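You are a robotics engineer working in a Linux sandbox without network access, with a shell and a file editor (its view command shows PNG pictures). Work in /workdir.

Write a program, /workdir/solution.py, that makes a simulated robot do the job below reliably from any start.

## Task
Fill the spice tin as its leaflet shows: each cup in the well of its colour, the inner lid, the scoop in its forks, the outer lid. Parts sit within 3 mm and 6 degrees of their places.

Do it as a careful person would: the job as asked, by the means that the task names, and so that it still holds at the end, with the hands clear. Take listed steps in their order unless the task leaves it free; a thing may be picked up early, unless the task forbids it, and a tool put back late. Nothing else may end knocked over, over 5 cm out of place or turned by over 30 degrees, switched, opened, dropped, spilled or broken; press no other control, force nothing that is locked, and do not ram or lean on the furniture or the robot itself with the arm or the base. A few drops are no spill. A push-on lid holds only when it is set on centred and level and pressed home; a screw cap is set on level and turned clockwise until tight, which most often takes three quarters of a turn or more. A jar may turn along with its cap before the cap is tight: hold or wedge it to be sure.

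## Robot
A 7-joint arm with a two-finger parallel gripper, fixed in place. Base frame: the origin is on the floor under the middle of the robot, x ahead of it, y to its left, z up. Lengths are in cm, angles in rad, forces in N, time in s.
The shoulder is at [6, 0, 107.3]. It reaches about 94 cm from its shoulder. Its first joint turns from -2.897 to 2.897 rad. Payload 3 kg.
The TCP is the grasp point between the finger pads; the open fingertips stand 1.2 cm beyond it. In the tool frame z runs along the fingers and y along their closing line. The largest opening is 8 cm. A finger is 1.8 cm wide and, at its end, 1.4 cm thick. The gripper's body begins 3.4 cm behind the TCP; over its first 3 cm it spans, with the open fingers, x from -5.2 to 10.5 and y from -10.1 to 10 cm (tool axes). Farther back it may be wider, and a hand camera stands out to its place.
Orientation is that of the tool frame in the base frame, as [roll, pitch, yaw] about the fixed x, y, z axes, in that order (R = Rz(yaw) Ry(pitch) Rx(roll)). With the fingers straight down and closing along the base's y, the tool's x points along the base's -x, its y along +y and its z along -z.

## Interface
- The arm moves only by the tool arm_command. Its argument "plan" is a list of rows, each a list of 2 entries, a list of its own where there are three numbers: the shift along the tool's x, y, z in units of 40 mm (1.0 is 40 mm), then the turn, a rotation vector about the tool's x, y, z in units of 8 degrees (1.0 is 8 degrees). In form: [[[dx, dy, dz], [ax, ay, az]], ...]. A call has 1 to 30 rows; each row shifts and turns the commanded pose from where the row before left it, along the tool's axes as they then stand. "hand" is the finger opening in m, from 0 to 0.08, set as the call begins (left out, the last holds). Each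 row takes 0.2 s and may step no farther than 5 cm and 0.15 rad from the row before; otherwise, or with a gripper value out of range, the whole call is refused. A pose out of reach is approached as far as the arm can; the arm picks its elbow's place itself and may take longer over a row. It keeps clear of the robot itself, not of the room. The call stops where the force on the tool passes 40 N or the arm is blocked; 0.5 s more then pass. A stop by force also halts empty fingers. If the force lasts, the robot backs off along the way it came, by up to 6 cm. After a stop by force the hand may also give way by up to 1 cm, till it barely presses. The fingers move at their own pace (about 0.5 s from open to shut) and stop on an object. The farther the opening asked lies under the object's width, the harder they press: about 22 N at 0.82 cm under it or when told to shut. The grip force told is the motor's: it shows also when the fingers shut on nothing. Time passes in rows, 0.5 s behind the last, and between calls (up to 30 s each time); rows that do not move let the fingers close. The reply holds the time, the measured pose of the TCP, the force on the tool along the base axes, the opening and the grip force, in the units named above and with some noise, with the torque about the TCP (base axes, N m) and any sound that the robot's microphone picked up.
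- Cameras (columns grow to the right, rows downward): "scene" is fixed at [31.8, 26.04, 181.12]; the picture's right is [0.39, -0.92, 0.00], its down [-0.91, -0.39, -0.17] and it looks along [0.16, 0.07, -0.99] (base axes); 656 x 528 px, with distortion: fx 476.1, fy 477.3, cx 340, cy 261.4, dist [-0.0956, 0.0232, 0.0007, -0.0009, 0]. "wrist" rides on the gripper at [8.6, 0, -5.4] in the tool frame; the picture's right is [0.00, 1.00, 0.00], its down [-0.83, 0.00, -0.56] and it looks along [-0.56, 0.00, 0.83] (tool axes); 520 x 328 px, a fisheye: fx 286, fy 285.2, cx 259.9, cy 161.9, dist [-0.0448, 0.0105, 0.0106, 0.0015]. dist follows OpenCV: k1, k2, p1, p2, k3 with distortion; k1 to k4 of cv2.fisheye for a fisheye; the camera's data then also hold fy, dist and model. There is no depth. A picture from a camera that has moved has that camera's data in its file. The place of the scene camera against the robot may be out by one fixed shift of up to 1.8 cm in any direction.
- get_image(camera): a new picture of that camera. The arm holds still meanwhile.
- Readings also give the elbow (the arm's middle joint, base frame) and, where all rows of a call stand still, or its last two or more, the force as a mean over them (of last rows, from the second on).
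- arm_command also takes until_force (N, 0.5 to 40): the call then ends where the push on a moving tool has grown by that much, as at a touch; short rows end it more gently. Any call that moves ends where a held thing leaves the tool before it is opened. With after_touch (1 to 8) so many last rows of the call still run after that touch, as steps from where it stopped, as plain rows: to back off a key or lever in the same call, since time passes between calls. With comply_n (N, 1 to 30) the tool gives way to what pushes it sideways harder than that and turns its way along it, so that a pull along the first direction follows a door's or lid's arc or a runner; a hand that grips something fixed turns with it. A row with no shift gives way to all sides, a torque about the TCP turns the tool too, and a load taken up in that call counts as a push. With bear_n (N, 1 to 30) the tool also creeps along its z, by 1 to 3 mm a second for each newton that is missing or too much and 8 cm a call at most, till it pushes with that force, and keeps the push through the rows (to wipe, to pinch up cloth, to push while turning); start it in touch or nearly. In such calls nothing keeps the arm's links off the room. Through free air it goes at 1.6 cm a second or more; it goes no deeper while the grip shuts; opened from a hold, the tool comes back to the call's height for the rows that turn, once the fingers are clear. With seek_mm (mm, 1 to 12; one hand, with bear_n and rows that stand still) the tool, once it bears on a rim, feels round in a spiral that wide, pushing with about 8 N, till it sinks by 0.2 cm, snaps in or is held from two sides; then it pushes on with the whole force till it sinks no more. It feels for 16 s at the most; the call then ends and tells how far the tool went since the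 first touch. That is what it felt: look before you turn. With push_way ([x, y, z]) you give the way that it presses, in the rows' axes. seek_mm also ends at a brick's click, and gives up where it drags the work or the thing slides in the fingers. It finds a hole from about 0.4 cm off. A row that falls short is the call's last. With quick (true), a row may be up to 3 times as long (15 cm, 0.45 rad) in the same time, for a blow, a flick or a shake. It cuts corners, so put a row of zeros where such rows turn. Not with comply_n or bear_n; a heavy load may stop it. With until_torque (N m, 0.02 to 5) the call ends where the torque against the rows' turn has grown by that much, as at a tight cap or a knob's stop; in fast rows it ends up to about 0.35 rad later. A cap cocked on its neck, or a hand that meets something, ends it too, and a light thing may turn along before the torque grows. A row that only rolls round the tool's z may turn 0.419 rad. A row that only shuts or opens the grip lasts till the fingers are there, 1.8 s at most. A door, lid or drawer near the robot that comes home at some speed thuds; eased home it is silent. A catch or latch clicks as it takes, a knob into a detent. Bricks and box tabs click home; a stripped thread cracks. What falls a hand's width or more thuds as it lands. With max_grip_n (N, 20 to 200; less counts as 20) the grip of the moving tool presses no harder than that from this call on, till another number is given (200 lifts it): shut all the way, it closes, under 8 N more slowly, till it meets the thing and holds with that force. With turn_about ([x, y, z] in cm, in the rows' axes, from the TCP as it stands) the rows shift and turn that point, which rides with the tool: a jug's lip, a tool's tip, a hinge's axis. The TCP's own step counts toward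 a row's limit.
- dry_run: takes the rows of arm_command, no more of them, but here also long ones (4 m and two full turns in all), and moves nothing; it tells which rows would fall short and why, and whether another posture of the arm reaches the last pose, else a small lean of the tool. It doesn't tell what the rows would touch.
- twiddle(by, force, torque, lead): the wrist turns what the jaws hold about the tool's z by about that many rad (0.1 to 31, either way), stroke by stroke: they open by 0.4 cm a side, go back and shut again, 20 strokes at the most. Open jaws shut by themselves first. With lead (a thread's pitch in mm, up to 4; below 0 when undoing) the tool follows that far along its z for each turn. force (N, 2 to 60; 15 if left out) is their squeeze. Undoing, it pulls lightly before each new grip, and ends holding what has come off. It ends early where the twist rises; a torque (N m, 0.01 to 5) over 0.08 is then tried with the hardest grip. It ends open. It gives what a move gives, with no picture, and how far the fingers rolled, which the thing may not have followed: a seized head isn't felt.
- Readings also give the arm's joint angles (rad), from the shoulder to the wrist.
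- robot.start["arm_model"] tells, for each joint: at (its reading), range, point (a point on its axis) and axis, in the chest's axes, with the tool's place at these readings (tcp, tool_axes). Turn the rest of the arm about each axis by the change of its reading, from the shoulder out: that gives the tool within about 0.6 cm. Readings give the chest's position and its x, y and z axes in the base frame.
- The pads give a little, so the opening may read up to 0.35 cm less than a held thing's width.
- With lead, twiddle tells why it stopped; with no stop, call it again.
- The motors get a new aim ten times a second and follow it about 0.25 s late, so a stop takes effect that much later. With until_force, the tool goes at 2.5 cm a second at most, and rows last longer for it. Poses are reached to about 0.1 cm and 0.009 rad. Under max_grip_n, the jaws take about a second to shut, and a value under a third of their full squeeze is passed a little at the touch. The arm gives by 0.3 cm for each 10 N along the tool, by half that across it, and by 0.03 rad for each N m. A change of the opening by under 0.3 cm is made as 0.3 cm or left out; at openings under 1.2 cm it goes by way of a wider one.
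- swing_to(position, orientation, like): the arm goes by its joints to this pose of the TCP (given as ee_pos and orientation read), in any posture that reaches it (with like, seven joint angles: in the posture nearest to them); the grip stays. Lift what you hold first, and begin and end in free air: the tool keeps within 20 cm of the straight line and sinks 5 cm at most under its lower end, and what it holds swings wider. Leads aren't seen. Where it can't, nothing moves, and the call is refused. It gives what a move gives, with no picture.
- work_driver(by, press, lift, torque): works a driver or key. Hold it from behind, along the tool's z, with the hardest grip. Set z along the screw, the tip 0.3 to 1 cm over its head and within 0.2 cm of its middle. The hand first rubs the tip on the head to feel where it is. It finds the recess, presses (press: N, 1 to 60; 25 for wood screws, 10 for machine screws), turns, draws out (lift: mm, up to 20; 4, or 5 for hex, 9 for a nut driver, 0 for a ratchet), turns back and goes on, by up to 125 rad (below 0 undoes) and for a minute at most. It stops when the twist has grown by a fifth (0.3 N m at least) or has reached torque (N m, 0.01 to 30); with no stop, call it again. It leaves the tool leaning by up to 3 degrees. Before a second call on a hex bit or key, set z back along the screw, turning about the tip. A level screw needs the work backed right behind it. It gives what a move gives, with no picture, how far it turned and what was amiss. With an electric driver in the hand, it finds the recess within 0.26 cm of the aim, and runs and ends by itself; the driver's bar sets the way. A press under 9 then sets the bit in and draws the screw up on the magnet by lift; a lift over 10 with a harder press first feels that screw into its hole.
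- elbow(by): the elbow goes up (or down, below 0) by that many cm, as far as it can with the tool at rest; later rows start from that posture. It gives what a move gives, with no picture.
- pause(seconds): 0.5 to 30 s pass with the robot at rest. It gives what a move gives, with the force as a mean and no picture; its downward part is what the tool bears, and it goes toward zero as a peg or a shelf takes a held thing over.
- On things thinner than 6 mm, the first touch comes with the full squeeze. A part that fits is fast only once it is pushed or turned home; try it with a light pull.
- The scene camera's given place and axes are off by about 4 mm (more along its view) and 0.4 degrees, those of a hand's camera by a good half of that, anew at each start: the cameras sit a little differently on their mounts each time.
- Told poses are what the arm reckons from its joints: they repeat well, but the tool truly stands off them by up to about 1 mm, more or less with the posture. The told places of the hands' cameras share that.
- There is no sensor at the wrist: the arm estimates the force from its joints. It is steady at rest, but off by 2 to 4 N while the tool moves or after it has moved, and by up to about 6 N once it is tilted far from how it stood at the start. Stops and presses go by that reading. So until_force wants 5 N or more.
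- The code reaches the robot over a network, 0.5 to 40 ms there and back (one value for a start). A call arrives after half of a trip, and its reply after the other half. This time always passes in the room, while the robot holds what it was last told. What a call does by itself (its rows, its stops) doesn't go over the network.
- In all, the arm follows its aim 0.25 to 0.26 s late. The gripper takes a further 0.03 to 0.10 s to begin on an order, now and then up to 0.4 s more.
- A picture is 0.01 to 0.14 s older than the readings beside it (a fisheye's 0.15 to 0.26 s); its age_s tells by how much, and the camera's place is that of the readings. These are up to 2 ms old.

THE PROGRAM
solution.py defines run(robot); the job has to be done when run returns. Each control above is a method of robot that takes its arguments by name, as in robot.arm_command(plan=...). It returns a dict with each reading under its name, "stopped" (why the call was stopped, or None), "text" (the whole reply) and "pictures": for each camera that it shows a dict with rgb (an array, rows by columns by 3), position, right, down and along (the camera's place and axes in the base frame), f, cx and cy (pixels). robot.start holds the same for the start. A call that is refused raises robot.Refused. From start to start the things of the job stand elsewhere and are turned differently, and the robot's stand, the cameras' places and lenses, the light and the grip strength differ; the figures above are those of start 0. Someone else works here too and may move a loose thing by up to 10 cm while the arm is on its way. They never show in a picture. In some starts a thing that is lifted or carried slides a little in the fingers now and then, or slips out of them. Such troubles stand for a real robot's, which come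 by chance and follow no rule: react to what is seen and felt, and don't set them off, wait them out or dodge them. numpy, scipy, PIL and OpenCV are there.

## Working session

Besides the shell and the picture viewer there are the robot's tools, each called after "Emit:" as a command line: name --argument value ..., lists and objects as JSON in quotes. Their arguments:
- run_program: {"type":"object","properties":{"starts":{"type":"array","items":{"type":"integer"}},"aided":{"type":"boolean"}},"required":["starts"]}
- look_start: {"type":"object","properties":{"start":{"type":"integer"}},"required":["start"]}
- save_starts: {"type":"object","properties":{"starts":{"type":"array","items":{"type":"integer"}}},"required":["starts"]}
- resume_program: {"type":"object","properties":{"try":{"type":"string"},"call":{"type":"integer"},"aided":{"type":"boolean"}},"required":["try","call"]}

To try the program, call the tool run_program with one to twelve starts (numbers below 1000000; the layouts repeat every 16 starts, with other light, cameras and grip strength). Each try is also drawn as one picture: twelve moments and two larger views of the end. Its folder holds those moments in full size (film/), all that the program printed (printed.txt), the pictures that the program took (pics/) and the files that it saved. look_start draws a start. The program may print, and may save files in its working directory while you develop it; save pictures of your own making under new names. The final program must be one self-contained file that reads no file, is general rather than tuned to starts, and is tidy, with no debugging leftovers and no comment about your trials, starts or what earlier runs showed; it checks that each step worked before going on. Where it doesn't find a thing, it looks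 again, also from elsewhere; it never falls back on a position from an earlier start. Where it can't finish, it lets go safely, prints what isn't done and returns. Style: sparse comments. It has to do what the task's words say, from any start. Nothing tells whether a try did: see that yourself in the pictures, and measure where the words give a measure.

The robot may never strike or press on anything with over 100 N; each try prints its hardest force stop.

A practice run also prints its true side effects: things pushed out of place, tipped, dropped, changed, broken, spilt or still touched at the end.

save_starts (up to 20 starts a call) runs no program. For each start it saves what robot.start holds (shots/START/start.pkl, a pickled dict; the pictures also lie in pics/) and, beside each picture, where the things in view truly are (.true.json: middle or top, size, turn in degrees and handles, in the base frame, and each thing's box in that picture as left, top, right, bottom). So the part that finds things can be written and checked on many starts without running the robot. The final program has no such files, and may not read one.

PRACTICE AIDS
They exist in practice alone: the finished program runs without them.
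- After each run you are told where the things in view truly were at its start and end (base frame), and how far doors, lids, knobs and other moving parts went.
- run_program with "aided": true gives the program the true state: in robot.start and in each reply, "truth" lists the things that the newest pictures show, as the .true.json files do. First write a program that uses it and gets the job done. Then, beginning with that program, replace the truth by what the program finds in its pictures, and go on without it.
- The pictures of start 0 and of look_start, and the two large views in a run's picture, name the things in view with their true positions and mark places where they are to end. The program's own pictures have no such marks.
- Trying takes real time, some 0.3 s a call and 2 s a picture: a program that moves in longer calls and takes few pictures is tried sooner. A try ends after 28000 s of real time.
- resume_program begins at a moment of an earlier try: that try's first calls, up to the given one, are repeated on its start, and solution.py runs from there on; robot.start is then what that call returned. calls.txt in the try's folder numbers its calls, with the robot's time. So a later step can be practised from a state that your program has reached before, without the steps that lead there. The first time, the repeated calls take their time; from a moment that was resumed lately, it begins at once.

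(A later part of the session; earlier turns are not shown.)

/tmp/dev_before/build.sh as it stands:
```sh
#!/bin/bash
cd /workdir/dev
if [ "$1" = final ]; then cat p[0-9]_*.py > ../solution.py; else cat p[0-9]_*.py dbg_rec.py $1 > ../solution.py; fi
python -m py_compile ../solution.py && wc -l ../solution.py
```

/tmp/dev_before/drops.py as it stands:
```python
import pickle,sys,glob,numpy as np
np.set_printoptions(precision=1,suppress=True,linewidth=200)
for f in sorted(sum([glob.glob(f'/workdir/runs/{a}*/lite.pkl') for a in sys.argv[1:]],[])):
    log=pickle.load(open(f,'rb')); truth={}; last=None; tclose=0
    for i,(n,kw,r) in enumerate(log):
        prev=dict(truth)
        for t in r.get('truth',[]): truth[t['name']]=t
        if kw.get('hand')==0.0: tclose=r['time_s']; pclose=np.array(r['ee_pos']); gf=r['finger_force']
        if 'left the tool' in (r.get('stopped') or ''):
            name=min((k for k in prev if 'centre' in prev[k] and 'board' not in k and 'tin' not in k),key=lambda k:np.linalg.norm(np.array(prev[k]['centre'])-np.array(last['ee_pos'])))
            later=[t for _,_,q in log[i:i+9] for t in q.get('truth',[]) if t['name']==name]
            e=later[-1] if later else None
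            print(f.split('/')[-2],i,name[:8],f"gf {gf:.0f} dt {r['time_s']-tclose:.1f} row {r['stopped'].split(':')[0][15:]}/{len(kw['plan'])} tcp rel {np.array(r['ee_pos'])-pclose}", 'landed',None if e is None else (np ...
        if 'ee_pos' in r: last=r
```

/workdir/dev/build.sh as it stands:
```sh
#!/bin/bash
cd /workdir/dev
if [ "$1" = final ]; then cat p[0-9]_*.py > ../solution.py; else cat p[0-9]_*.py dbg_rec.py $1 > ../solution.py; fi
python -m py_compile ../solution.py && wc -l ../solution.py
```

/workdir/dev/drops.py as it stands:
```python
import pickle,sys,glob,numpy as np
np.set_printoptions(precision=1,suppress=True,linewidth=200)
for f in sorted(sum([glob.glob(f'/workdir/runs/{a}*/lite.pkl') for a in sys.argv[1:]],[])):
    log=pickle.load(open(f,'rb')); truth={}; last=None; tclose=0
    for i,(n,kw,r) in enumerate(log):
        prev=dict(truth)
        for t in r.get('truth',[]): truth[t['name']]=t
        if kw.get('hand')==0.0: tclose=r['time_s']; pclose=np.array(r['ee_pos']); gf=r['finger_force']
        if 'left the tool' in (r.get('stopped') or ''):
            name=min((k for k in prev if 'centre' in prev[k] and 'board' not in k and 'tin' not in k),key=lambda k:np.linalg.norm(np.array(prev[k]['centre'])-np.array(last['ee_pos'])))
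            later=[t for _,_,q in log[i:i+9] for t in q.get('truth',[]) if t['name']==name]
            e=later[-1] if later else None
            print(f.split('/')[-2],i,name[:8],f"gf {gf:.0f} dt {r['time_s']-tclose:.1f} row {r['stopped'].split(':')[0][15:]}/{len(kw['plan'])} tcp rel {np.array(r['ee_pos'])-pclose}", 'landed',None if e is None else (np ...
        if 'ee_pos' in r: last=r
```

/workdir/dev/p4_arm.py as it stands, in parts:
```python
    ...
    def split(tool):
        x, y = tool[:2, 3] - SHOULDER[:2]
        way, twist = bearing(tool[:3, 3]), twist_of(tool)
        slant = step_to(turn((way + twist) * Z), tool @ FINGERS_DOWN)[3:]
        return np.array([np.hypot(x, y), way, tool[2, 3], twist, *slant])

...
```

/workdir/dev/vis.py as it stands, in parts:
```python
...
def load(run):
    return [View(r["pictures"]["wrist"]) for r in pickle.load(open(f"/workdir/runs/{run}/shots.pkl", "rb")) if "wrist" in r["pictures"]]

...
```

Emit:
run_program --starts '[132,133,134,135,136,137,138,139,140,141,142,143]' --aided true

```text
start 132: the program ran to its end; ended at 773 s after 407 calls; force stops 0; side effects: none; picture: runs/053_start132/film.png
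truly, at the start (base frame, cm): round spice tin middle [54.2, 42.3, 76.4], turned -44.0 degrees; turmeric cup middle [56.2, 20.7, 76.6], turned -21.0 degrees; chilli cup middle [29.5, 48.7, 76.6], turned -148.0 degrees; cardamom cup middle [65.4, 0.6, 76.4], turned -39.0 degrees; salt cup middle [18.4, 60.4, 76.6], turned -151.0 degrees; cumin cup middle [63.5, 11.4, 76.6], turned 143.0 degrees; mustard seed cup middle [38.2, 47.3, 76.3], turned -133.0 degrees; rose petal cup middle [53.6, 12.4, 76.3], turned -132.0 degrees; inner lid middle [37.6, 67.0, 76.0], turned -43.0 degrees; wooden spice scoop middle [30.0, 58.4, 75.9], turned -43.0 degrees; outer lid middle [79.2, 24.3, 77.7], turned 64.0 degrees; spice board middle [70.1, 21.6, 74.4], turned -47.0 degrees; spice board middle [32.5, 61.5, 74.7], turned -43.0 degrees
truly, at the end (base frame, cm): round spice tin middle [54.2, 42.3, 76.4], turned -44.0 degrees; inner lid middle [54.3, 42.3, 79.4], turned -44.0 degrees; wooden spice scoop middle [51.0, 39.0, 79.8], turned -44.0 degrees; outer lid middle [54.3, 42.4, 80.5], turned 95.0 degrees; spice board middle [70.1, 21.6, 74.4], turned -47.0 degrees; spice tin leaflet middle [73.0, 68.4, 87.3], turned -47.0 degrees; spice board middle [32.5, 61.5, 74.7], turned -43.0 degrees
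Another try at the cumin cup: the cumin cup has moved.
Another try at the inner lid: a move was stopped (stopped in row 8: the held thing left the tool; the commanded pose is now the measured one).
Another try at the scoop: a move was stopped (stopped in row 8: the held thing left the tool; the commanded pose is now the measured one).
cpu 94.8 pics 116 calls 408

start 133: the program ran to its end; ended at 632 s after 324 calls; force stops 0; side effects: none; picture: runs/053_start133/film.png
truly, at the start (base frame, cm): round spice tin middle [52.4, 43.7, 76.4], turned 37.0 degrees; turmeric cup middle [57.0, 19.8, 76.6], turned -45.0 degrees; chilli cup middle [11.8, 52.4, 76.6], turned 97.0 degrees; cardamom cup middle [72.4, 8.2, 76.6], turned -138.0 degrees; salt cup middle [34.0, 47.4, 76.6], turned 176.0 degrees; cumin cup middle [57.6, 10.7, 76.6], turned 93.0 degrees; mustard seed cup middle [18.8, 43.1, 76.6], turned 51.0 degrees; rose petal cup middle [47.9, 14.3, 76.3], turned 4.0 degrees; inner lid middle [32.4, 70.4, 76.0], turned -137.0 degrees; wooden spice scoop middle [25.3, 54.6, 75.9], turned -45.0 degrees; outer lid middle [73.5, 25.4, 77.7], turned -45.0 degrees; spice board middle [27.9, 57.6, 74.7], turned -45.0 degrees
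truly, at the end (base frame, cm): round spice tin middle [52.4, 43.7, 76.4], turned 37.0 degrees; inner lid middle [52.4, 43.8, 79.4], turned 36.0 degrees; wooden spice scoop middle [55.2, 40.0, 79.8], turned 36.0 degrees; outer lid middle [52.5, 43.8, 80.5], turned -24.0 degrees; spice tin leaflet middle [69.6, 65.6, 87.3], turned -48.0 degrees; spice board middle [68.3, 20.2, 74.4], turned -45.0 degrees; spice board middle [27.9, 57.6, 74.7], turned -45.0 degrees
cpu 73.8 pics 92 calls 325

start 134: the program ran to its end; ended at 642 s after 327 calls; force stops 0; side effects: none; picture: runs/053_start134/film.png
truly, at the start (base frame, cm): round spice tin middle [49.6, 39.2, 76.4], turned 63.0 degrees; turmeric cup middle [60.2, 23.9, 76.6], turned -48.0 degrees; chilli cup middle [29.2, 56.4, 76.6], turned -43.0 degrees; cardamom cup middle [71.9, 14.5, 76.6], turned 71.0 degrees; salt cup middle [26.3, 63.1, 76.6], turned 156.0 degrees; cumin cup middle [65.3, 18.1, 76.6], turned -48.0 degrees; mustard seed cup middle [14.8, 60.2, 75.8], turned 176.0 degrees; rose petal cup middle [70.8, 22.9, 76.6], turned -48.0 degrees; inner lid middle [42.8, 71.1, 76.0], turned -43.0 degrees; wooden spice scoop middle [35.2, 62.5, 75.9], turned -43.0 degrees; outer lid middle [88.6, 32.4, 77.6], turned 133.0 degrees
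truly, at the end (base frame, cm): round spice tin middle [49.6, 39.3, 76.4], turned 63.0 degrees; inner lid middle [49.7, 39.4, 79.4], turned 63.0 degrees; wooden spice scoop middle [53.9, 37.3, 79.8], turned 64.0 degrees; outer lid middle [49.7, 39.3, 80.5], turned -15.0 degrees; spice board middle [74.7, 26.4, 74.4], turned -48.0 degrees; spice board middle [37.7, 65.6, 74.7], turned -43.0 degrees
cpu 75.7 pics 92 calls 328

start 135: the program ran to its end; ended at 646 s after 331 calls; force stops 0; side effects: none; picture: runs/053_start135/film.png
truly, at the start (base frame, cm): round spice tin middle [49.9, 47.0, 76.4], turned -45.0 degrees; turmeric cup middle [51.0, 18.2, 76.6], turned -148.0 degrees; chilli cup middle [12.0, 57.5, 76.3], turned 179.0 degrees; cardamom cup middle [63.6, 41.2, 76.2], turned 63.0 degrees; salt cup middle [25.6, 42.3, 76.3], turned -70.0 degrees; cumin cup middle [59.3, 25.0, 76.6], turned 20.0 degrees; mustard seed cup middle [26.6, 52.9, 76.6], turned 35.0 degrees; rose petal cup middle [54.4, 31.7, 76.3], turned 177.0 degrees; inner lid middle [36.6, 70.3, 76.0], turned 50.0 degrees; wooden spice scoop middle [27.3, 61.5, 75.9], turned -49.0 degrees; outer lid middle [76.4, 29.6, 77.7], turned -34.0 degrees; tiffin lid middle [9.3, 72.7, 75.4], turned 135.0 degrees; spice board middle [30.2, 64.3, 74.7], turned -49.0 degrees
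truly, at the end (base frame, cm): round spice tin middle [49.9, 47.0, 76.4], turned -45.0 degrees; inner lid middle [49.9, 47.1, 79.4], turned -46.0 degrees; wooden spice scoop middle [46.5, 43.9, 79.8], turned -46.0 degrees; outer lid middle [49.9, 47.1, 80.5], turned -20.0 degrees; spice tin leaflet middle [72.5, 67.1, 87.3], turned -44.0 degrees; spice board middle [67.5, 25.1, 74.4], turned -45.0 degrees; spice board middle [30.2, 64.3, 74.7], turned -49.0 degrees
Another try at the inner lid: the inner lid has moved.
cpu 80.4 pics 95 calls 332

start 136: the program ran to its end; ended at 1915 s after 771 calls; force stops 0; side effects: dabba salt on the floor; picture: runs/053_start136/film.png
truly, at the start (base frame, cm): round spice tin middle [47.5, 29.8, 76.4], turned 103.0 degrees; turmeric cup middle [53.7, 9.5, 76.6], turned 78.0 degrees; chilli cup middle [18.1, 53.9, 76.6], turned -40.0 degrees; cardamom cup middle [68.4, -5.1, 76.6], turned -139.0 degrees; salt cup middle [11.6, 48.7, 76.4], turned -72.0 degrees; cumin cup middle [62.2, 5.7, 76.6], turned -45.0 degrees; mustard seed cup middle [27.0, 38.5, 76.6], turned -134.0 degrees; rose petal cup middle [67.4, 10.8, 76.6], turned -45.0 degrees; inner lid middle [37.1, 61.3, 76.0], turned -59.0 degrees; wooden spice scoop middle [28.9, 50.2, 75.9], turned -47.0 degrees; outer lid middle [80.4, 18.5, 77.7], turned -50.0 degrees; spice board middle [71.1, 14.5, 74.4], turned -45.0 degrees
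truly, at the end (base frame, cm): round spice tin middle [47.5, 29.8, 76.4], turned 103.0 degrees; turmeric cup middle [47.6, 29.8, 76.2], turned 102.0 degrees; chilli cup middle [46.2, 35.5, 76.2], turned -21.0 degrees; cardamom cup middle [42.1, 31.4, 76.2], turned -159.0 degrees; salt cup middle [-8.6, 28.5, 2.3], turned 35.0 degrees; cumin cup middle [48.9, 24.2, 76.2], turned 39.0 degrees; mustard seed cup middle [53.2, 28.1, 76.2], turned 144.0 degrees; rose petal cup middle [51.8, 33.7, 76.2], turned -13.0 degrees; inner lid middle [37.1, 61.3, 76.0], turned -59.0 degrees; wooden spice scoop middle [28.9, 50.2, 75.9], turned -47.0 degrees; outer lid middle [80.4, 18.5, 77.7], turned -50.0 degrees; spice board middle [31.7, 53.1, 74.7], turned -47.0 degrees; tiffin lid middle [12.9, 62.1, 75.4], turned 135.0 degrees; blue napkin middle [22.1, 77.9, 76.6], its own corners [[20.9, 79.1, 74.0], [29.6, 82.8, 74.5], [21.4, 85.0, 74.1], [14.3, 77.3, 74.7]], 14% lying open; spice tin leaflet middle [71.6, 60.8, 87.3], turned -50.0 degrees; red tiffin tin middle [1.9, 65.8, 76.3], turned -45.0 degrees
Another try at the salt cup: a move was stopped (stopped in row 6: the held thing left the tool; the commanded pose is now the measured one).
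Another try at the cardamom cup: a move was stopped (stopped in row 9: the held thing left the tool; the commanded pose is now the measured one).
Stopped: the salt cup was not found. Not done: salt cup, inner lid, scoop, outer lid.
cpu 540.5 pics 320 calls 772

start 137: the program ran to its end; ended at 655 s after 341 calls; force stops 0; side effects: none; picture: runs/053_start137/film.png
truly, at the start (base frame, cm): round spice tin middle [52.0, 31.4, 76.4], turned -136.0 degrees; turmeric cup middle [65.8, 20.9, 76.6], turned 163.0 degrees; chilli cup middle [24.1, 44.7, 76.3], turned 21.0 degrees; cardamom cup middle [77.1, 5.4, 76.6], turned 148.0 degrees; salt cup middle [24.7, 57.0, 76.6], turned 35.0 degrees; cumin cup middle [72.9, 35.8, 76.3], turned -47.0 degrees; mustard seed cup middle [30.2, 37.2, 76.2], turned 3.0 degrees; rose petal cup middle [68.2, 12.2, 76.6], turned -126.0 degrees; inner lid middle [42.7, 62.4, 76.0], turned -48.0 degrees; wooden spice scoop middle [34.3, 54.5, 75.9], turned -48.0 degrees; outer lid middle [88.0, 23.4, 77.6], turned 123.0 degrees; spice board middle [74.6, 18.0, 74.4], turned -45.0 degrees
truly, at the end (base frame, cm): round spice tin middle [52.1, 31.3, 76.4], turned -135.0 degrees; inner lid middle [52.1, 31.2, 79.4], turned -135.0 degrees; wooden spice scoop middle [48.7, 34.6, 79.8], turned -135.0 degrees; outer lid middle [52.1, 31.2, 80.5], turned 138.0 degrees; spice board middle [74.6, 18.0, 74.4], turned -45.0 degrees; spice board middle [37.1, 57.4, 74.7], turned -48.0 degrees
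cpu 78.6 pics 98 calls 342

start 138: the program ran to its end; ended at 657 s after 330 calls; force stops 0; side effects: none; picture: runs/053_start138/film.png
truly, at the start (base frame, cm): round spice tin middle [48.4, 45.5, 76.4], turned -41.0 degrees; turmeric cup middle [59.7, 37.0, 76.3], turned -127.0 degrees; chilli cup middle [14.6, 52.3, 76.3], turned -74.0 degrees; cardamom cup middle [70.2, 23.5, 76.6], turned -32.0 degrees; salt cup middle [22.0, 49.0, 76.6], turned 55.0 degrees; cumin cup middle [47.5, 19.0, 76.3], turned -96.0 degrees; mustard seed cup middle [32.4, 49.1, 76.2], turned -159.0 degrees; rose petal cup middle [54.7, 31.7, 76.3], turned 31.0 degrees; inner lid middle [33.2, 70.0, 76.0], turned -45.0 degrees; wooden spice scoop middle [25.3, 61.7, 75.9], turned -45.0 degrees; outer lid middle [81.4, 31.6, 77.6], turned 46.0 degrees; spice board middle [27.9, 64.7, 74.7], turned -45.0 degrees; tiffin lid middle [9.3, 72.7, 75.4], turned 135.0 degrees; red tiffin tin middle [-1.6, 76.4, 76.3], turned -45.0 degrees
truly, at the end (base frame, cm): round spice tin middle [48.5, 45.5, 76.4], turned -41.0 degrees; inner lid middle [48.5, 45.6, 79.4], turned -41.0 degrees; wooden spice scoop middle [45.4, 42.1, 79.8], turned -40.0 degrees; outer lid middle [48.5, 45.6, 80.5], turned 79.0 degrees; spice board middle [67.5, 25.1, 74.4], turned -45.0 degrees; spice tin leaflet middle [68.1, 71.6, 87.3], turned -53.0 degrees; spice board middle [27.9, 64.7, 74.7], turned -45.0 degrees
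Another try at the turmeric cup: the turmeric cup has moved.
cpu 82.5 pics 97 calls 331

start 139: the program ran to its end; ended at 646 s after 333 calls; force stops 0; side effects: none; picture: runs/053_start139/film.png
truly, at the start (base frame, cm): round spice tin middle [42.4, 35.7, 76.4], turned -57.0 degrees; turmeric cup middle [38.3, 13.9, 76.2], turned -131.0 degrees; chilli cup middle [14.4, 48.5, 76.6], turned 123.0 degrees; cardamom cup middle [59.8, 2.8, 76.6], turned 12.0 degrees; salt cup middle [7.7, 53.8, 76.6], turned 107.0 degrees; cumin cup middle [47.7, 15.1, 76.6], turned 28.0 degrees; mustard seed cup middle [18.2, 36.9, 76.5], turned 15.0 degrees; rose petal cup middle [56.8, 14.4, 76.6], turned -45.0 degrees; inner lid middle [26.4, 66.7, 76.0], turned -53.0 degrees; wooden spice scoop middle [21.8, 53.3, 75.9], turned -48.0 degrees; outer lid middle [65.7, 23.3, 77.7], turned -45.0 degrees; spice board middle [60.5, 18.0, 74.4], turned -45.0 degrees
truly, at the end (base frame, cm): round spice tin middle [42.5, 35.8, 76.4], turned -57.0 degrees; inner lid middle [42.5, 35.8, 79.4], turned -57.0 degrees; wooden spice scoop middle [38.5, 33.4, 79.8], turned -57.0 degrees; outer lid middle [42.5, 35.8, 80.5], turned -12.0 degrees; spice board middle [60.5, 18.0, 74.4], turned -45.0 degrees; spice board middle [24.5, 56.2, 74.7], turned -48.0 degrees; spice tin leaflet middle [66.2, 62.2, 87.3], turned -46.0 degrees
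cpu 77.5 pics 94 calls 334

start 140: the program ran to its end; ended at 641 s after 332 calls; force stops 0; side effects: none; picture: runs/053_start140/film.png
truly, at the start (base frame, cm): round spice tin middle [67.9, 42.4, 76.4], turned -163.0 degrees; turmeric cup middle [66.4, 17.0, 76.6], turned -48.0 degrees; chilli cup middle [32.0, 59.4, 76.6], turned 30.0 degrees; cardamom cup middle [78.8, -1.6, 76.6], turned -82.0 degrees; salt cup middle [38.0, 35.4, 76.2], turned -136.0 degrees; cumin cup middle [71.9, 12.6, 76.6], turned -4.0 degrees; mustard seed cup middle [33.7, 48.6, 76.6], turned -10.0 degrees; rose petal cup middle [82.7, 9.6, 76.6], turned -67.0 degrees; inner lid middle [48.9, 67.0, 76.0], turned -44.0 degrees; wooden spice scoop middle [39.4, 54.6, 75.9], turned -45.0 degrees; outer lid middle [88.0, 23.3, 77.7], turned -45.0 degrees
truly, at the end (base frame, cm): round spice tin middle [67.9, 42.3, 76.4], turned -163.0 degrees; inner lid middle [67.9, 42.4, 79.4], turned -164.0 degrees; wooden spice scoop middle [66.7, 47.0, 79.8], turned -165.0 degrees; outer lid middle [68.0, 42.4, 80.5], turned -31.0 degrees; spice tin leaflet middle [88.1, 60.4, 87.3], turned -45.0 degrees; spice board middle [82.8, 18.1, 74.4], turned -45.0 degrees; spice board middle [42.1, 57.6, 74.7], turned -45.0 degrees
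cpu 72.5 pics 94 calls 333

start 141: the program ran to its end; ended at 650 s after 332 calls; force stops 0; side effects: none; picture: runs/053_start141/film.png
truly, at the start (base frame, cm): round spice tin middle [52.1, 31.3, 76.4], turned 130.0 degrees; turmeric cup middle [73.1, 12.3, 76.6], turned -178.0 degrees; chilli cup middle [31.9, 46.7, 76.6], turned -109.0 degrees; cardamom cup middle [74.7, 1.5, 76.6], turned -41.0 degrees; salt cup middle [17.5, 48.8, 76.2], turned -21.0 degrees; cumin cup middle [68.8, 6.6, 76.6], turned -41.0 degrees; mustard seed cup middle [56.6, 53.2, 76.4], turned -41.0 degrees; rose petal cup middle [84.0, 12.6, 76.6], turned 54.0 degrees; inner lid middle [44.9, 63.6, 76.0], turned 50.0 degrees; wooden spice scoop middle [35.9, 51.1, 75.9], turned -45.0 degrees; outer lid middle [78.6, 27.8, 77.7], turned 136.0 degrees; red tiffin tin middle [9.0, 65.8, 76.3], turned -45.0 degrees; tiffin lid middle [19.9, 62.1, 75.4], turned 135.0 degrees
truly, at the end (base frame, cm): round spice tin middle [52.1, 31.3, 76.4], turned 130.0 degrees; inner lid middle [52.1, 31.3, 79.4], turned 130.0 degrees; wooden spice scoop middle [55.8, 34.3, 79.8], turned 130.0 degrees; outer lid middle [52.2, 31.3, 80.5], turned 160.0 degrees; spice board middle [38.5, 54.1, 74.7], turned -45.0 degrees; spice board middle [77.0, 16.1, 74.4], turned -41.0 degrees
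cpu 78.5 pics 94 calls 333

start 142: the program ran to its end; ended at 628 s after 321 calls; force stops 0; side effects: none; picture: runs/053_start142/film.png
truly, at the start (base frame, cm): round spice tin middle [52.1, 41.8, 76.4], turned -137.0 degrees; turmeric cup middle [52.3, 19.1, 76.6], turned 14.0 degrees; chilli cup middle [22.9, 49.9, 76.6], turned -44.0 degrees; cardamom cup middle [63.9, 4.1, 76.3], turned -168.0 degrees; salt cup middle [16.5, 58.3, 76.6], turned 146.0 degrees; cumin cup middle [62.1, 23.8, 76.6], turned -118.0 degrees; mustard seed cup middle [25.5, 41.5, 76.6], turned 103.0 degrees; rose petal cup middle [58.7, 11.8, 76.6], turned -40.0 degrees; inner lid middle [36.8, 64.3, 76.0], turned -44.0 degrees; wooden spice scoop middle [29.0, 55.9, 75.9], turned -44.0 degrees; outer lid middle [76.5, 28.0, 77.7], turned -47.0 degrees
truly, at the end (base frame, cm): inner lid middle [52.2, 41.7, 79.4], turned -137.0 degrees; wooden spice scoop middle [49.0, 45.2, 79.8], turned -138.0 degrees; outer lid middle [52.2, 41.8, 80.5], turned -19.0 degrees; spice board middle [71.1, 22.9, 74.4], turned -47.0 degrees; spice tin leaflet middle [69.5, 67.3, 87.3], turned -45.0 degrees; spice board middle [31.6, 58.9, 74.7], turned -44.0 degrees
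cpu 80.8 pics 92 calls 322

start 143: the program ran to its end; ended at 805 s after 417 calls; force stops 0; side effects: none; picture: runs/053_start143/film.png
truly, at the start (base frame, cm): round spice tin middle [50.6, 20.4, 76.4], turned 11.0 degrees; turmeric cup middle [52.1, -4.0, 76.6], turned -112.0 degrees; chilli cup middle [40.4, 44.4, 76.6], turned 104.0 degrees; cardamom cup middle [33.7, -1.2, 76.6], turned 74.0 degrees; salt cup middle [32.8, 55.4, 76.3], turned -31.0 degrees; cumin cup middle [31.8, -11.3, 76.2], turned 106.0 degrees; mustard seed cup middle [33.1, 37.2, 76.3], turned -68.0 degrees; rose petal cup middle [44.7, -15.7, 76.6], turned -113.0 degrees; inner lid middle [58.9, 45.6, 76.0], turned -90.0 degrees; wooden spice scoop middle [47.4, 45.3, 75.9], turned -90.0 degrees; outer lid middle [65.9, -13.6, 77.7], turned -1.0 degrees; spice board middle [51.4, 45.6, 74.7], turned -90.0 degrees; tiffin lid middle [43.0, 64.8, 75.4], turned 90.0 degrees; red tiffin tin middle [37.9, 75.2, 76.3], turned -90.0 degrees
truly, at the end (base frame, cm): round spice tin middle [50.6, 20.4, 76.4], turned 11.0 degrees; inner lid middle [50.6, 20.5, 79.4], turned 11.0 degrees; wooden spice scoop middle [51.5, 15.9, 79.8], turned 11.0 degrees; outer lid middle [50.7, 20.5, 80.5], turned 36.0 degrees; spice board middle [51.4, 45.6, 74.7], turned -90.0 degrees; spice board middle [50.5, -10.0, 74.4], turned -90.0 degrees; spice tin leaflet middle [86.0, 21.5, 87.3], turned -85.0 degrees
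Another try at the turmeric cup: a move was stopped (stopped in row 9: the held thing left the tool; the commanded pose is now the measured one).
Another try at the cardamom cup: a move was stopped (stopped in row 16: the held thing left the tool; the commanded pose is now the measured one).
Another try at the inner lid: a move was stopped (stopped in row 8: the held thing left the tool; the commanded pose is now the measured one).
cpu 87.0 pics 116 calls 418
```

```bash
cd /workdir/dev && wc -l ../solution.py && ls ../runs | tail -3 && python check.py 053 && python drops.py 053 && grep -n -E "salt" ../runs/053_start136/debug.txt | head -4; python - <<'E'
import pickle,numpy as np
log=pickle.load(open('/workdir/runs/053_start136/lite.pkl','rb'))
i0=next(i for i,(n,k,r) in enumerate(log) if 'left the tool' in (r.get('stopped') or ''))
for i in range(i0-4,i0+5):
    n,kw,r=log[i]
    print(i,n,{k:(len(v) if k=='plan' else v) for k,v in kw.items()},r.get('time_s'),r.get('ee_pos'),r.get('finger_gap'),r.get('finger_force'),[ (t['centre'],t['tilt']) for t in r.get('truth',[]) if t['name'].startswith('salt')])
E
```

```text
1410 ../solution.py
053_start141
053_start142
053_start143
053_start132     cups worst xy 0.17 z 0.0 tilt 0 | inner [0.07 0.07 0.  ] t0 y0.0 | woode [-0.01  0.1   0.  ] t0 y0.0 | outer [0.   0.14 0.  ] t0 maxF 6
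053_start133     cups worst xy 0.17 z 0.0 tilt 0 | inner [0.06 0.08 0.  ] t0 y-1.0 | woode [0.01 0.06 0.  ] t0 y-1.0 | outer [0.14 0.02 0.  ] t0 maxF 5
053_start134     cups worst xy 0.16 z 0.0 tilt 0 | inner [ 0.13 -0.04  0.  ] t0 y0.0 | woode [ 0.17 -0.04  0.  ] t0 y1.0 | outer [ 0.05 -0.09  0.  ] t0 maxF 4
053_start135     cups worst xy 0.11 z 0.0 tilt 0 | inner [-0.07  0.07  0.  ] t0 y-1.0 | woode [-0.21  0.1   0.  ] t0 y-1.0 | outer [-0.07  0.07  0.  ] t0 maxF 3
053_start136     cups worst xy 51.94 z 73.9 tilt 90 | inner [33.03  3.05 -3.4 ] t0 y-162.0 | woode [24.06 18.23 -3.9 ] t0 y-150.0 | outer [-18.41 -29.51  -2.8 ] t0 maxF 4
053_start137     cups worst xy 0.15 z 0.0 tilt 0 | inner [0.07 0.07 0.  ] t0 y0.0 | woode [ 0.07 -0.04  0.  ] t0 y0.0 | outer [0.07 0.07 0.  ] t0 maxF 3
053_start138     cups worst xy 0.12 z 0.0 tilt 0 | inner [-0.07  0.08  0.  ] t0 y0.0 | woode [-0.11  0.1   0.  ] t0 y1.0 | outer [-0.07  0.08  0.  ] t0 maxF 4
053_start139     cups worst xy 0.16 z 0.0 tilt 0 | inner [0. 0. 0.] t0 y0.0 | woode [-0.17  0.04  0.  ] t0 y0.0 | outer [0. 0. 0.] t0 maxF 3
053_start140     cups worst xy 0.16 z 0.0 tilt 0 | inner [-0.03 -0.1   0.  ] t0 y-1.0 | woode [-0.23 -0.15  0.  ] t0 y-2.0 | outer [-0.12 -0.07  0.  ] t0 maxF 5
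053_start141     cups worst xy 0.14 z 0.0 tilt 0 | inner [ 0. -0.  0.] t0 y0.0 | woode [-0.08 -0.06  0.  ] t0 y0.0 | outer [-0.06 -0.08  0.  ] t0 maxF 4
053_start142     cups worst xy 0.13 z 0.0 tilt 0 | inner [-0.    0.14  0.  ] t0 y0.0 | woode [-0.05  0.1   0.  ] t0 y-1.0 | outer [-0.07  0.07  0.  ] t0 maxF 5
053_start143     cups worst xy 0.12 z 0.0 tilt 0 | inner [0.02 0.1  0.  ] t0 y0.0 | woode [0.02 0.11 0.  ] t0 y0.0 | outer [0.12 0.08 0.  ] t0 maxF 3
053_start132 295 inner li gf 37 dt 5.6 row 8/14 tcp rel [  6.1 -11.3  11. ] landed (array([-1.3,  2.7]), 76.0, 0)
053_start132 344 wooden s gf 37 dt 4.6 row 8/18 tcp rel [ 8.7 -6.5  6.5] landed (array([-1.5,  1.2]), 75.3, 0)
053_start136 99 salt cup gf 35 dt 2.3 row 6/10 tcp rel [0.  0.  5.6] landed (array([-20., -20.]), 2.3, 90)
053_start136 382 cardamom gf 35 dt 4.8 row 9/30 tcp rel [-2.6  8.8  5.5] landed (array([ 1. , -2.9]), 76.6, 0)
053_start143 39 turmeric gf 26 dt 4.8 row 9/19 tcp rel [ 0.7 13.5  5.6] landed (array([ 0.4, -4.3]), 75.8, 0)
053_start143 179 cardamom gf 26 dt 6.1 row 16/30 tcp rel [5.9 4.2 5.6] landed (array([-1. , -0.8]), 76.6, 0)
053_start143 318 inner li gf 26 dt 2.8 row 8/10 tcp rel [-0.   0.   6.6] landed (array([0.2, 0.1]), 76.0, 0)
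1:[18 p8] survey {'tin': 1, 'turm': 2, 'chil': 1, 'card': 2, 'salt': 2, 'cumi': 1, 'must': 2, 'rose': 2, 'inne': 1, 'scoo': 3, 'oute': 1} wrong: []
23:[89 p29] inspect salt cup true [11.6, 48.7, 76.4] err [ 0.04  0.05 -0.03] tilt 22.3/23 score 0.81/0.68
24:[89 p29]   grasp salt cup [ 0.08  0.   -0.41] lean 14 twist -42 stretch 38.1
28:[120 p40] inspect salt cup NONE score 0.36/0.35
95 arm_command {'plan': 8, 'until_force': 8} 205.7 [11.31, 48.46, 77.75] 5.98 0.0 [([11.6, 48.7, 76.4], 23)]
96 arm_command {'plan': 4} 207.0 [11.31, 48.44, 77.75] 5.98 0.1 [([11.6, 48.7, 76.4], 23)]
97 arm_command {'plan': 3, 'hand': 0.0} 208.3 [11.31, 48.44, 77.74] 4.56 35.0 [([11.6, 48.7, 76.4], 22)]
98 get_image {'camera': 'wrist'} None None None None [([11.6, 48.7, 76.4], 22)]
99 arm_command {'plan': 10} 210.6 [11.36, 48.47, 83.38] 0.0 27.1 [([-1.4, 35.2, 14.8], 51)]
100 arm_command {'plan': 7, 'until_force': 10} 212.5 [11.35, 48.44, 85.86] 0.0 27.2 [([-8.5, 28.5, 2.3], 90)]
101 arm_command {'plan': 5} 214.0 [11.37, 48.46, 89.04] 0.0 27.5 [([-8.6, 28.5, 2.3], 90)]
102 arm_command {'plan': 3, 'hand': 0.08} 215.5 [11.37, 48.46, 89.04] 7.99 0.0 [([-8.6, 28.5, 2.3], 90)]
103 arm_command {'plan': 8} 217.7 [10.86, 48.11, 87.71] 7.99 0.0 [([-8.6, 28.5, 2.3], 90)]
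```

```bash
cd /workdir/dev && cat > t79.py <<'E'
import pickle,glob,re,numpy as np
np.set_printoptions(precision=3,suppress=True,linewidth=200)
A=[];B=[];C=[];H=[]
for f in sorted(glob.glob('/workdir/runs/*/lite.pkl')):
    run=f.split('/')[-2]
    if run[:3] not in ('029','032','041','043','044','046','053'): continue
    T={}
    for n,kw,r in pickle.load(open(f,'rb')):
        for t in r.get('truth',[]): T[t['name']]=t
    if T['outer lid']['centre'][2]<80: continue
    row=[]
    for base in ('inner lid','round spice tin'):
        a=np.radians(T[base]['yaw']); d=np.subtract(T['wooden spice scoop']['centre'],T[base]['centre'])[:2]
        row+=[d@[np.cos(a),np.sin(a)],d@[-np.sin(a),np.cos(a)]+4.7]
    row.append((T['inner lid']['yaw']-T['round spice tin']['yaw']+180)%360-180); A.append(row)
    L=open(f.replace('lite.pkl','debug.txt')).read().splitlines()
    i=max(k for k,l in enumerate(L) if 'inspect scoop' in l)
    l=next(l for l in L[i:] if 'in place' in l); B.append([float(x) for x in re.search(r'True \[(.*?)\]',l).group(1).split()])
    Rm=np.array([[np.cos(a),np.sin(a)],[-np.sin(a),np.cos(a)]])
    err=lambda l:Rm@[float(x) for x in re.search(r'err \[(.*?)\]',l).group(1).split()][:2]
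    dy=lambda l:float(re.search(r'dyaw (\S+)',l).group(1))
    j=max(k for k,l in enumerate(L) if 'inspect inner' in l); h=max(k for k,l in enumerate(L[:i]) if '  hand' in l); t=max(k for k,l in enumerate(L[:i]) if '  tin' in l)
    C.append([*err(L[i]),dy(L[i]),*err(L[j]),dy(L[j]),*err(L[h]),*err(L[t]),dy(L[t])])
for n,M in (('true: vs lid xy, vs tin xy, lid yaw',A),('own measure',B),('err scoop xy yaw | lid xy yaw | in hand xy | tin xy yaw',C)):
    M=np.array(M); print(n,len(M),'\n mean',M.mean(0),'\n sd  ',M.std(0),'\n min ',M.min(0),'\n max ',M.max(0))
E
python t79.py
```

```text
true: vs lid xy, vs tin xy, lid yaw 51 
 mean [-0.064 -0.006 -0.067  0.004  0.02 ] 
 sd   [0.069 0.051 0.122 0.095 0.7  ] 
 min  [-0.212 -0.13  -0.283 -0.219 -1.   ] 
 max  [0.122 0.09  0.17  0.231 3.   ]
own measure 51 
 mean [-0.021  0.024  0.062] 
 sd   [0.06  0.046 0.045] 
 min  [-0.13 -0.06 -0.04] 
 max  [0.13 0.11 0.15]
err scoop xy yaw | lid xy yaw | in hand xy | tin xy yaw 51 
 mean [ 0.033  0.006 -0.135  0.002 -0.011  0.043  0.039 -0.02  -0.008 -0.016 -0.147] 
 sd   [0.049 0.061 0.618 0.074 0.051 0.612 0.059 0.048 0.11  0.077 0.635] 
 min  [-0.092 -0.149 -2.1   -0.131 -0.165 -2.    -0.064 -0.153 -0.215 -0.201 -1.6  ] 
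 max  [0.134 0.112 0.9   0.179 0.114 1.5   0.231 0.132 0.229 0.175 1.6  ]
```

```bash
cd /workdir/dev && ./build.sh final && cmp ../solution.py bak/ctx8/final_045.py && echo identical; rm -f ../runs/*/log.pkl
```

```text
1310 ../solution.py
identical
```

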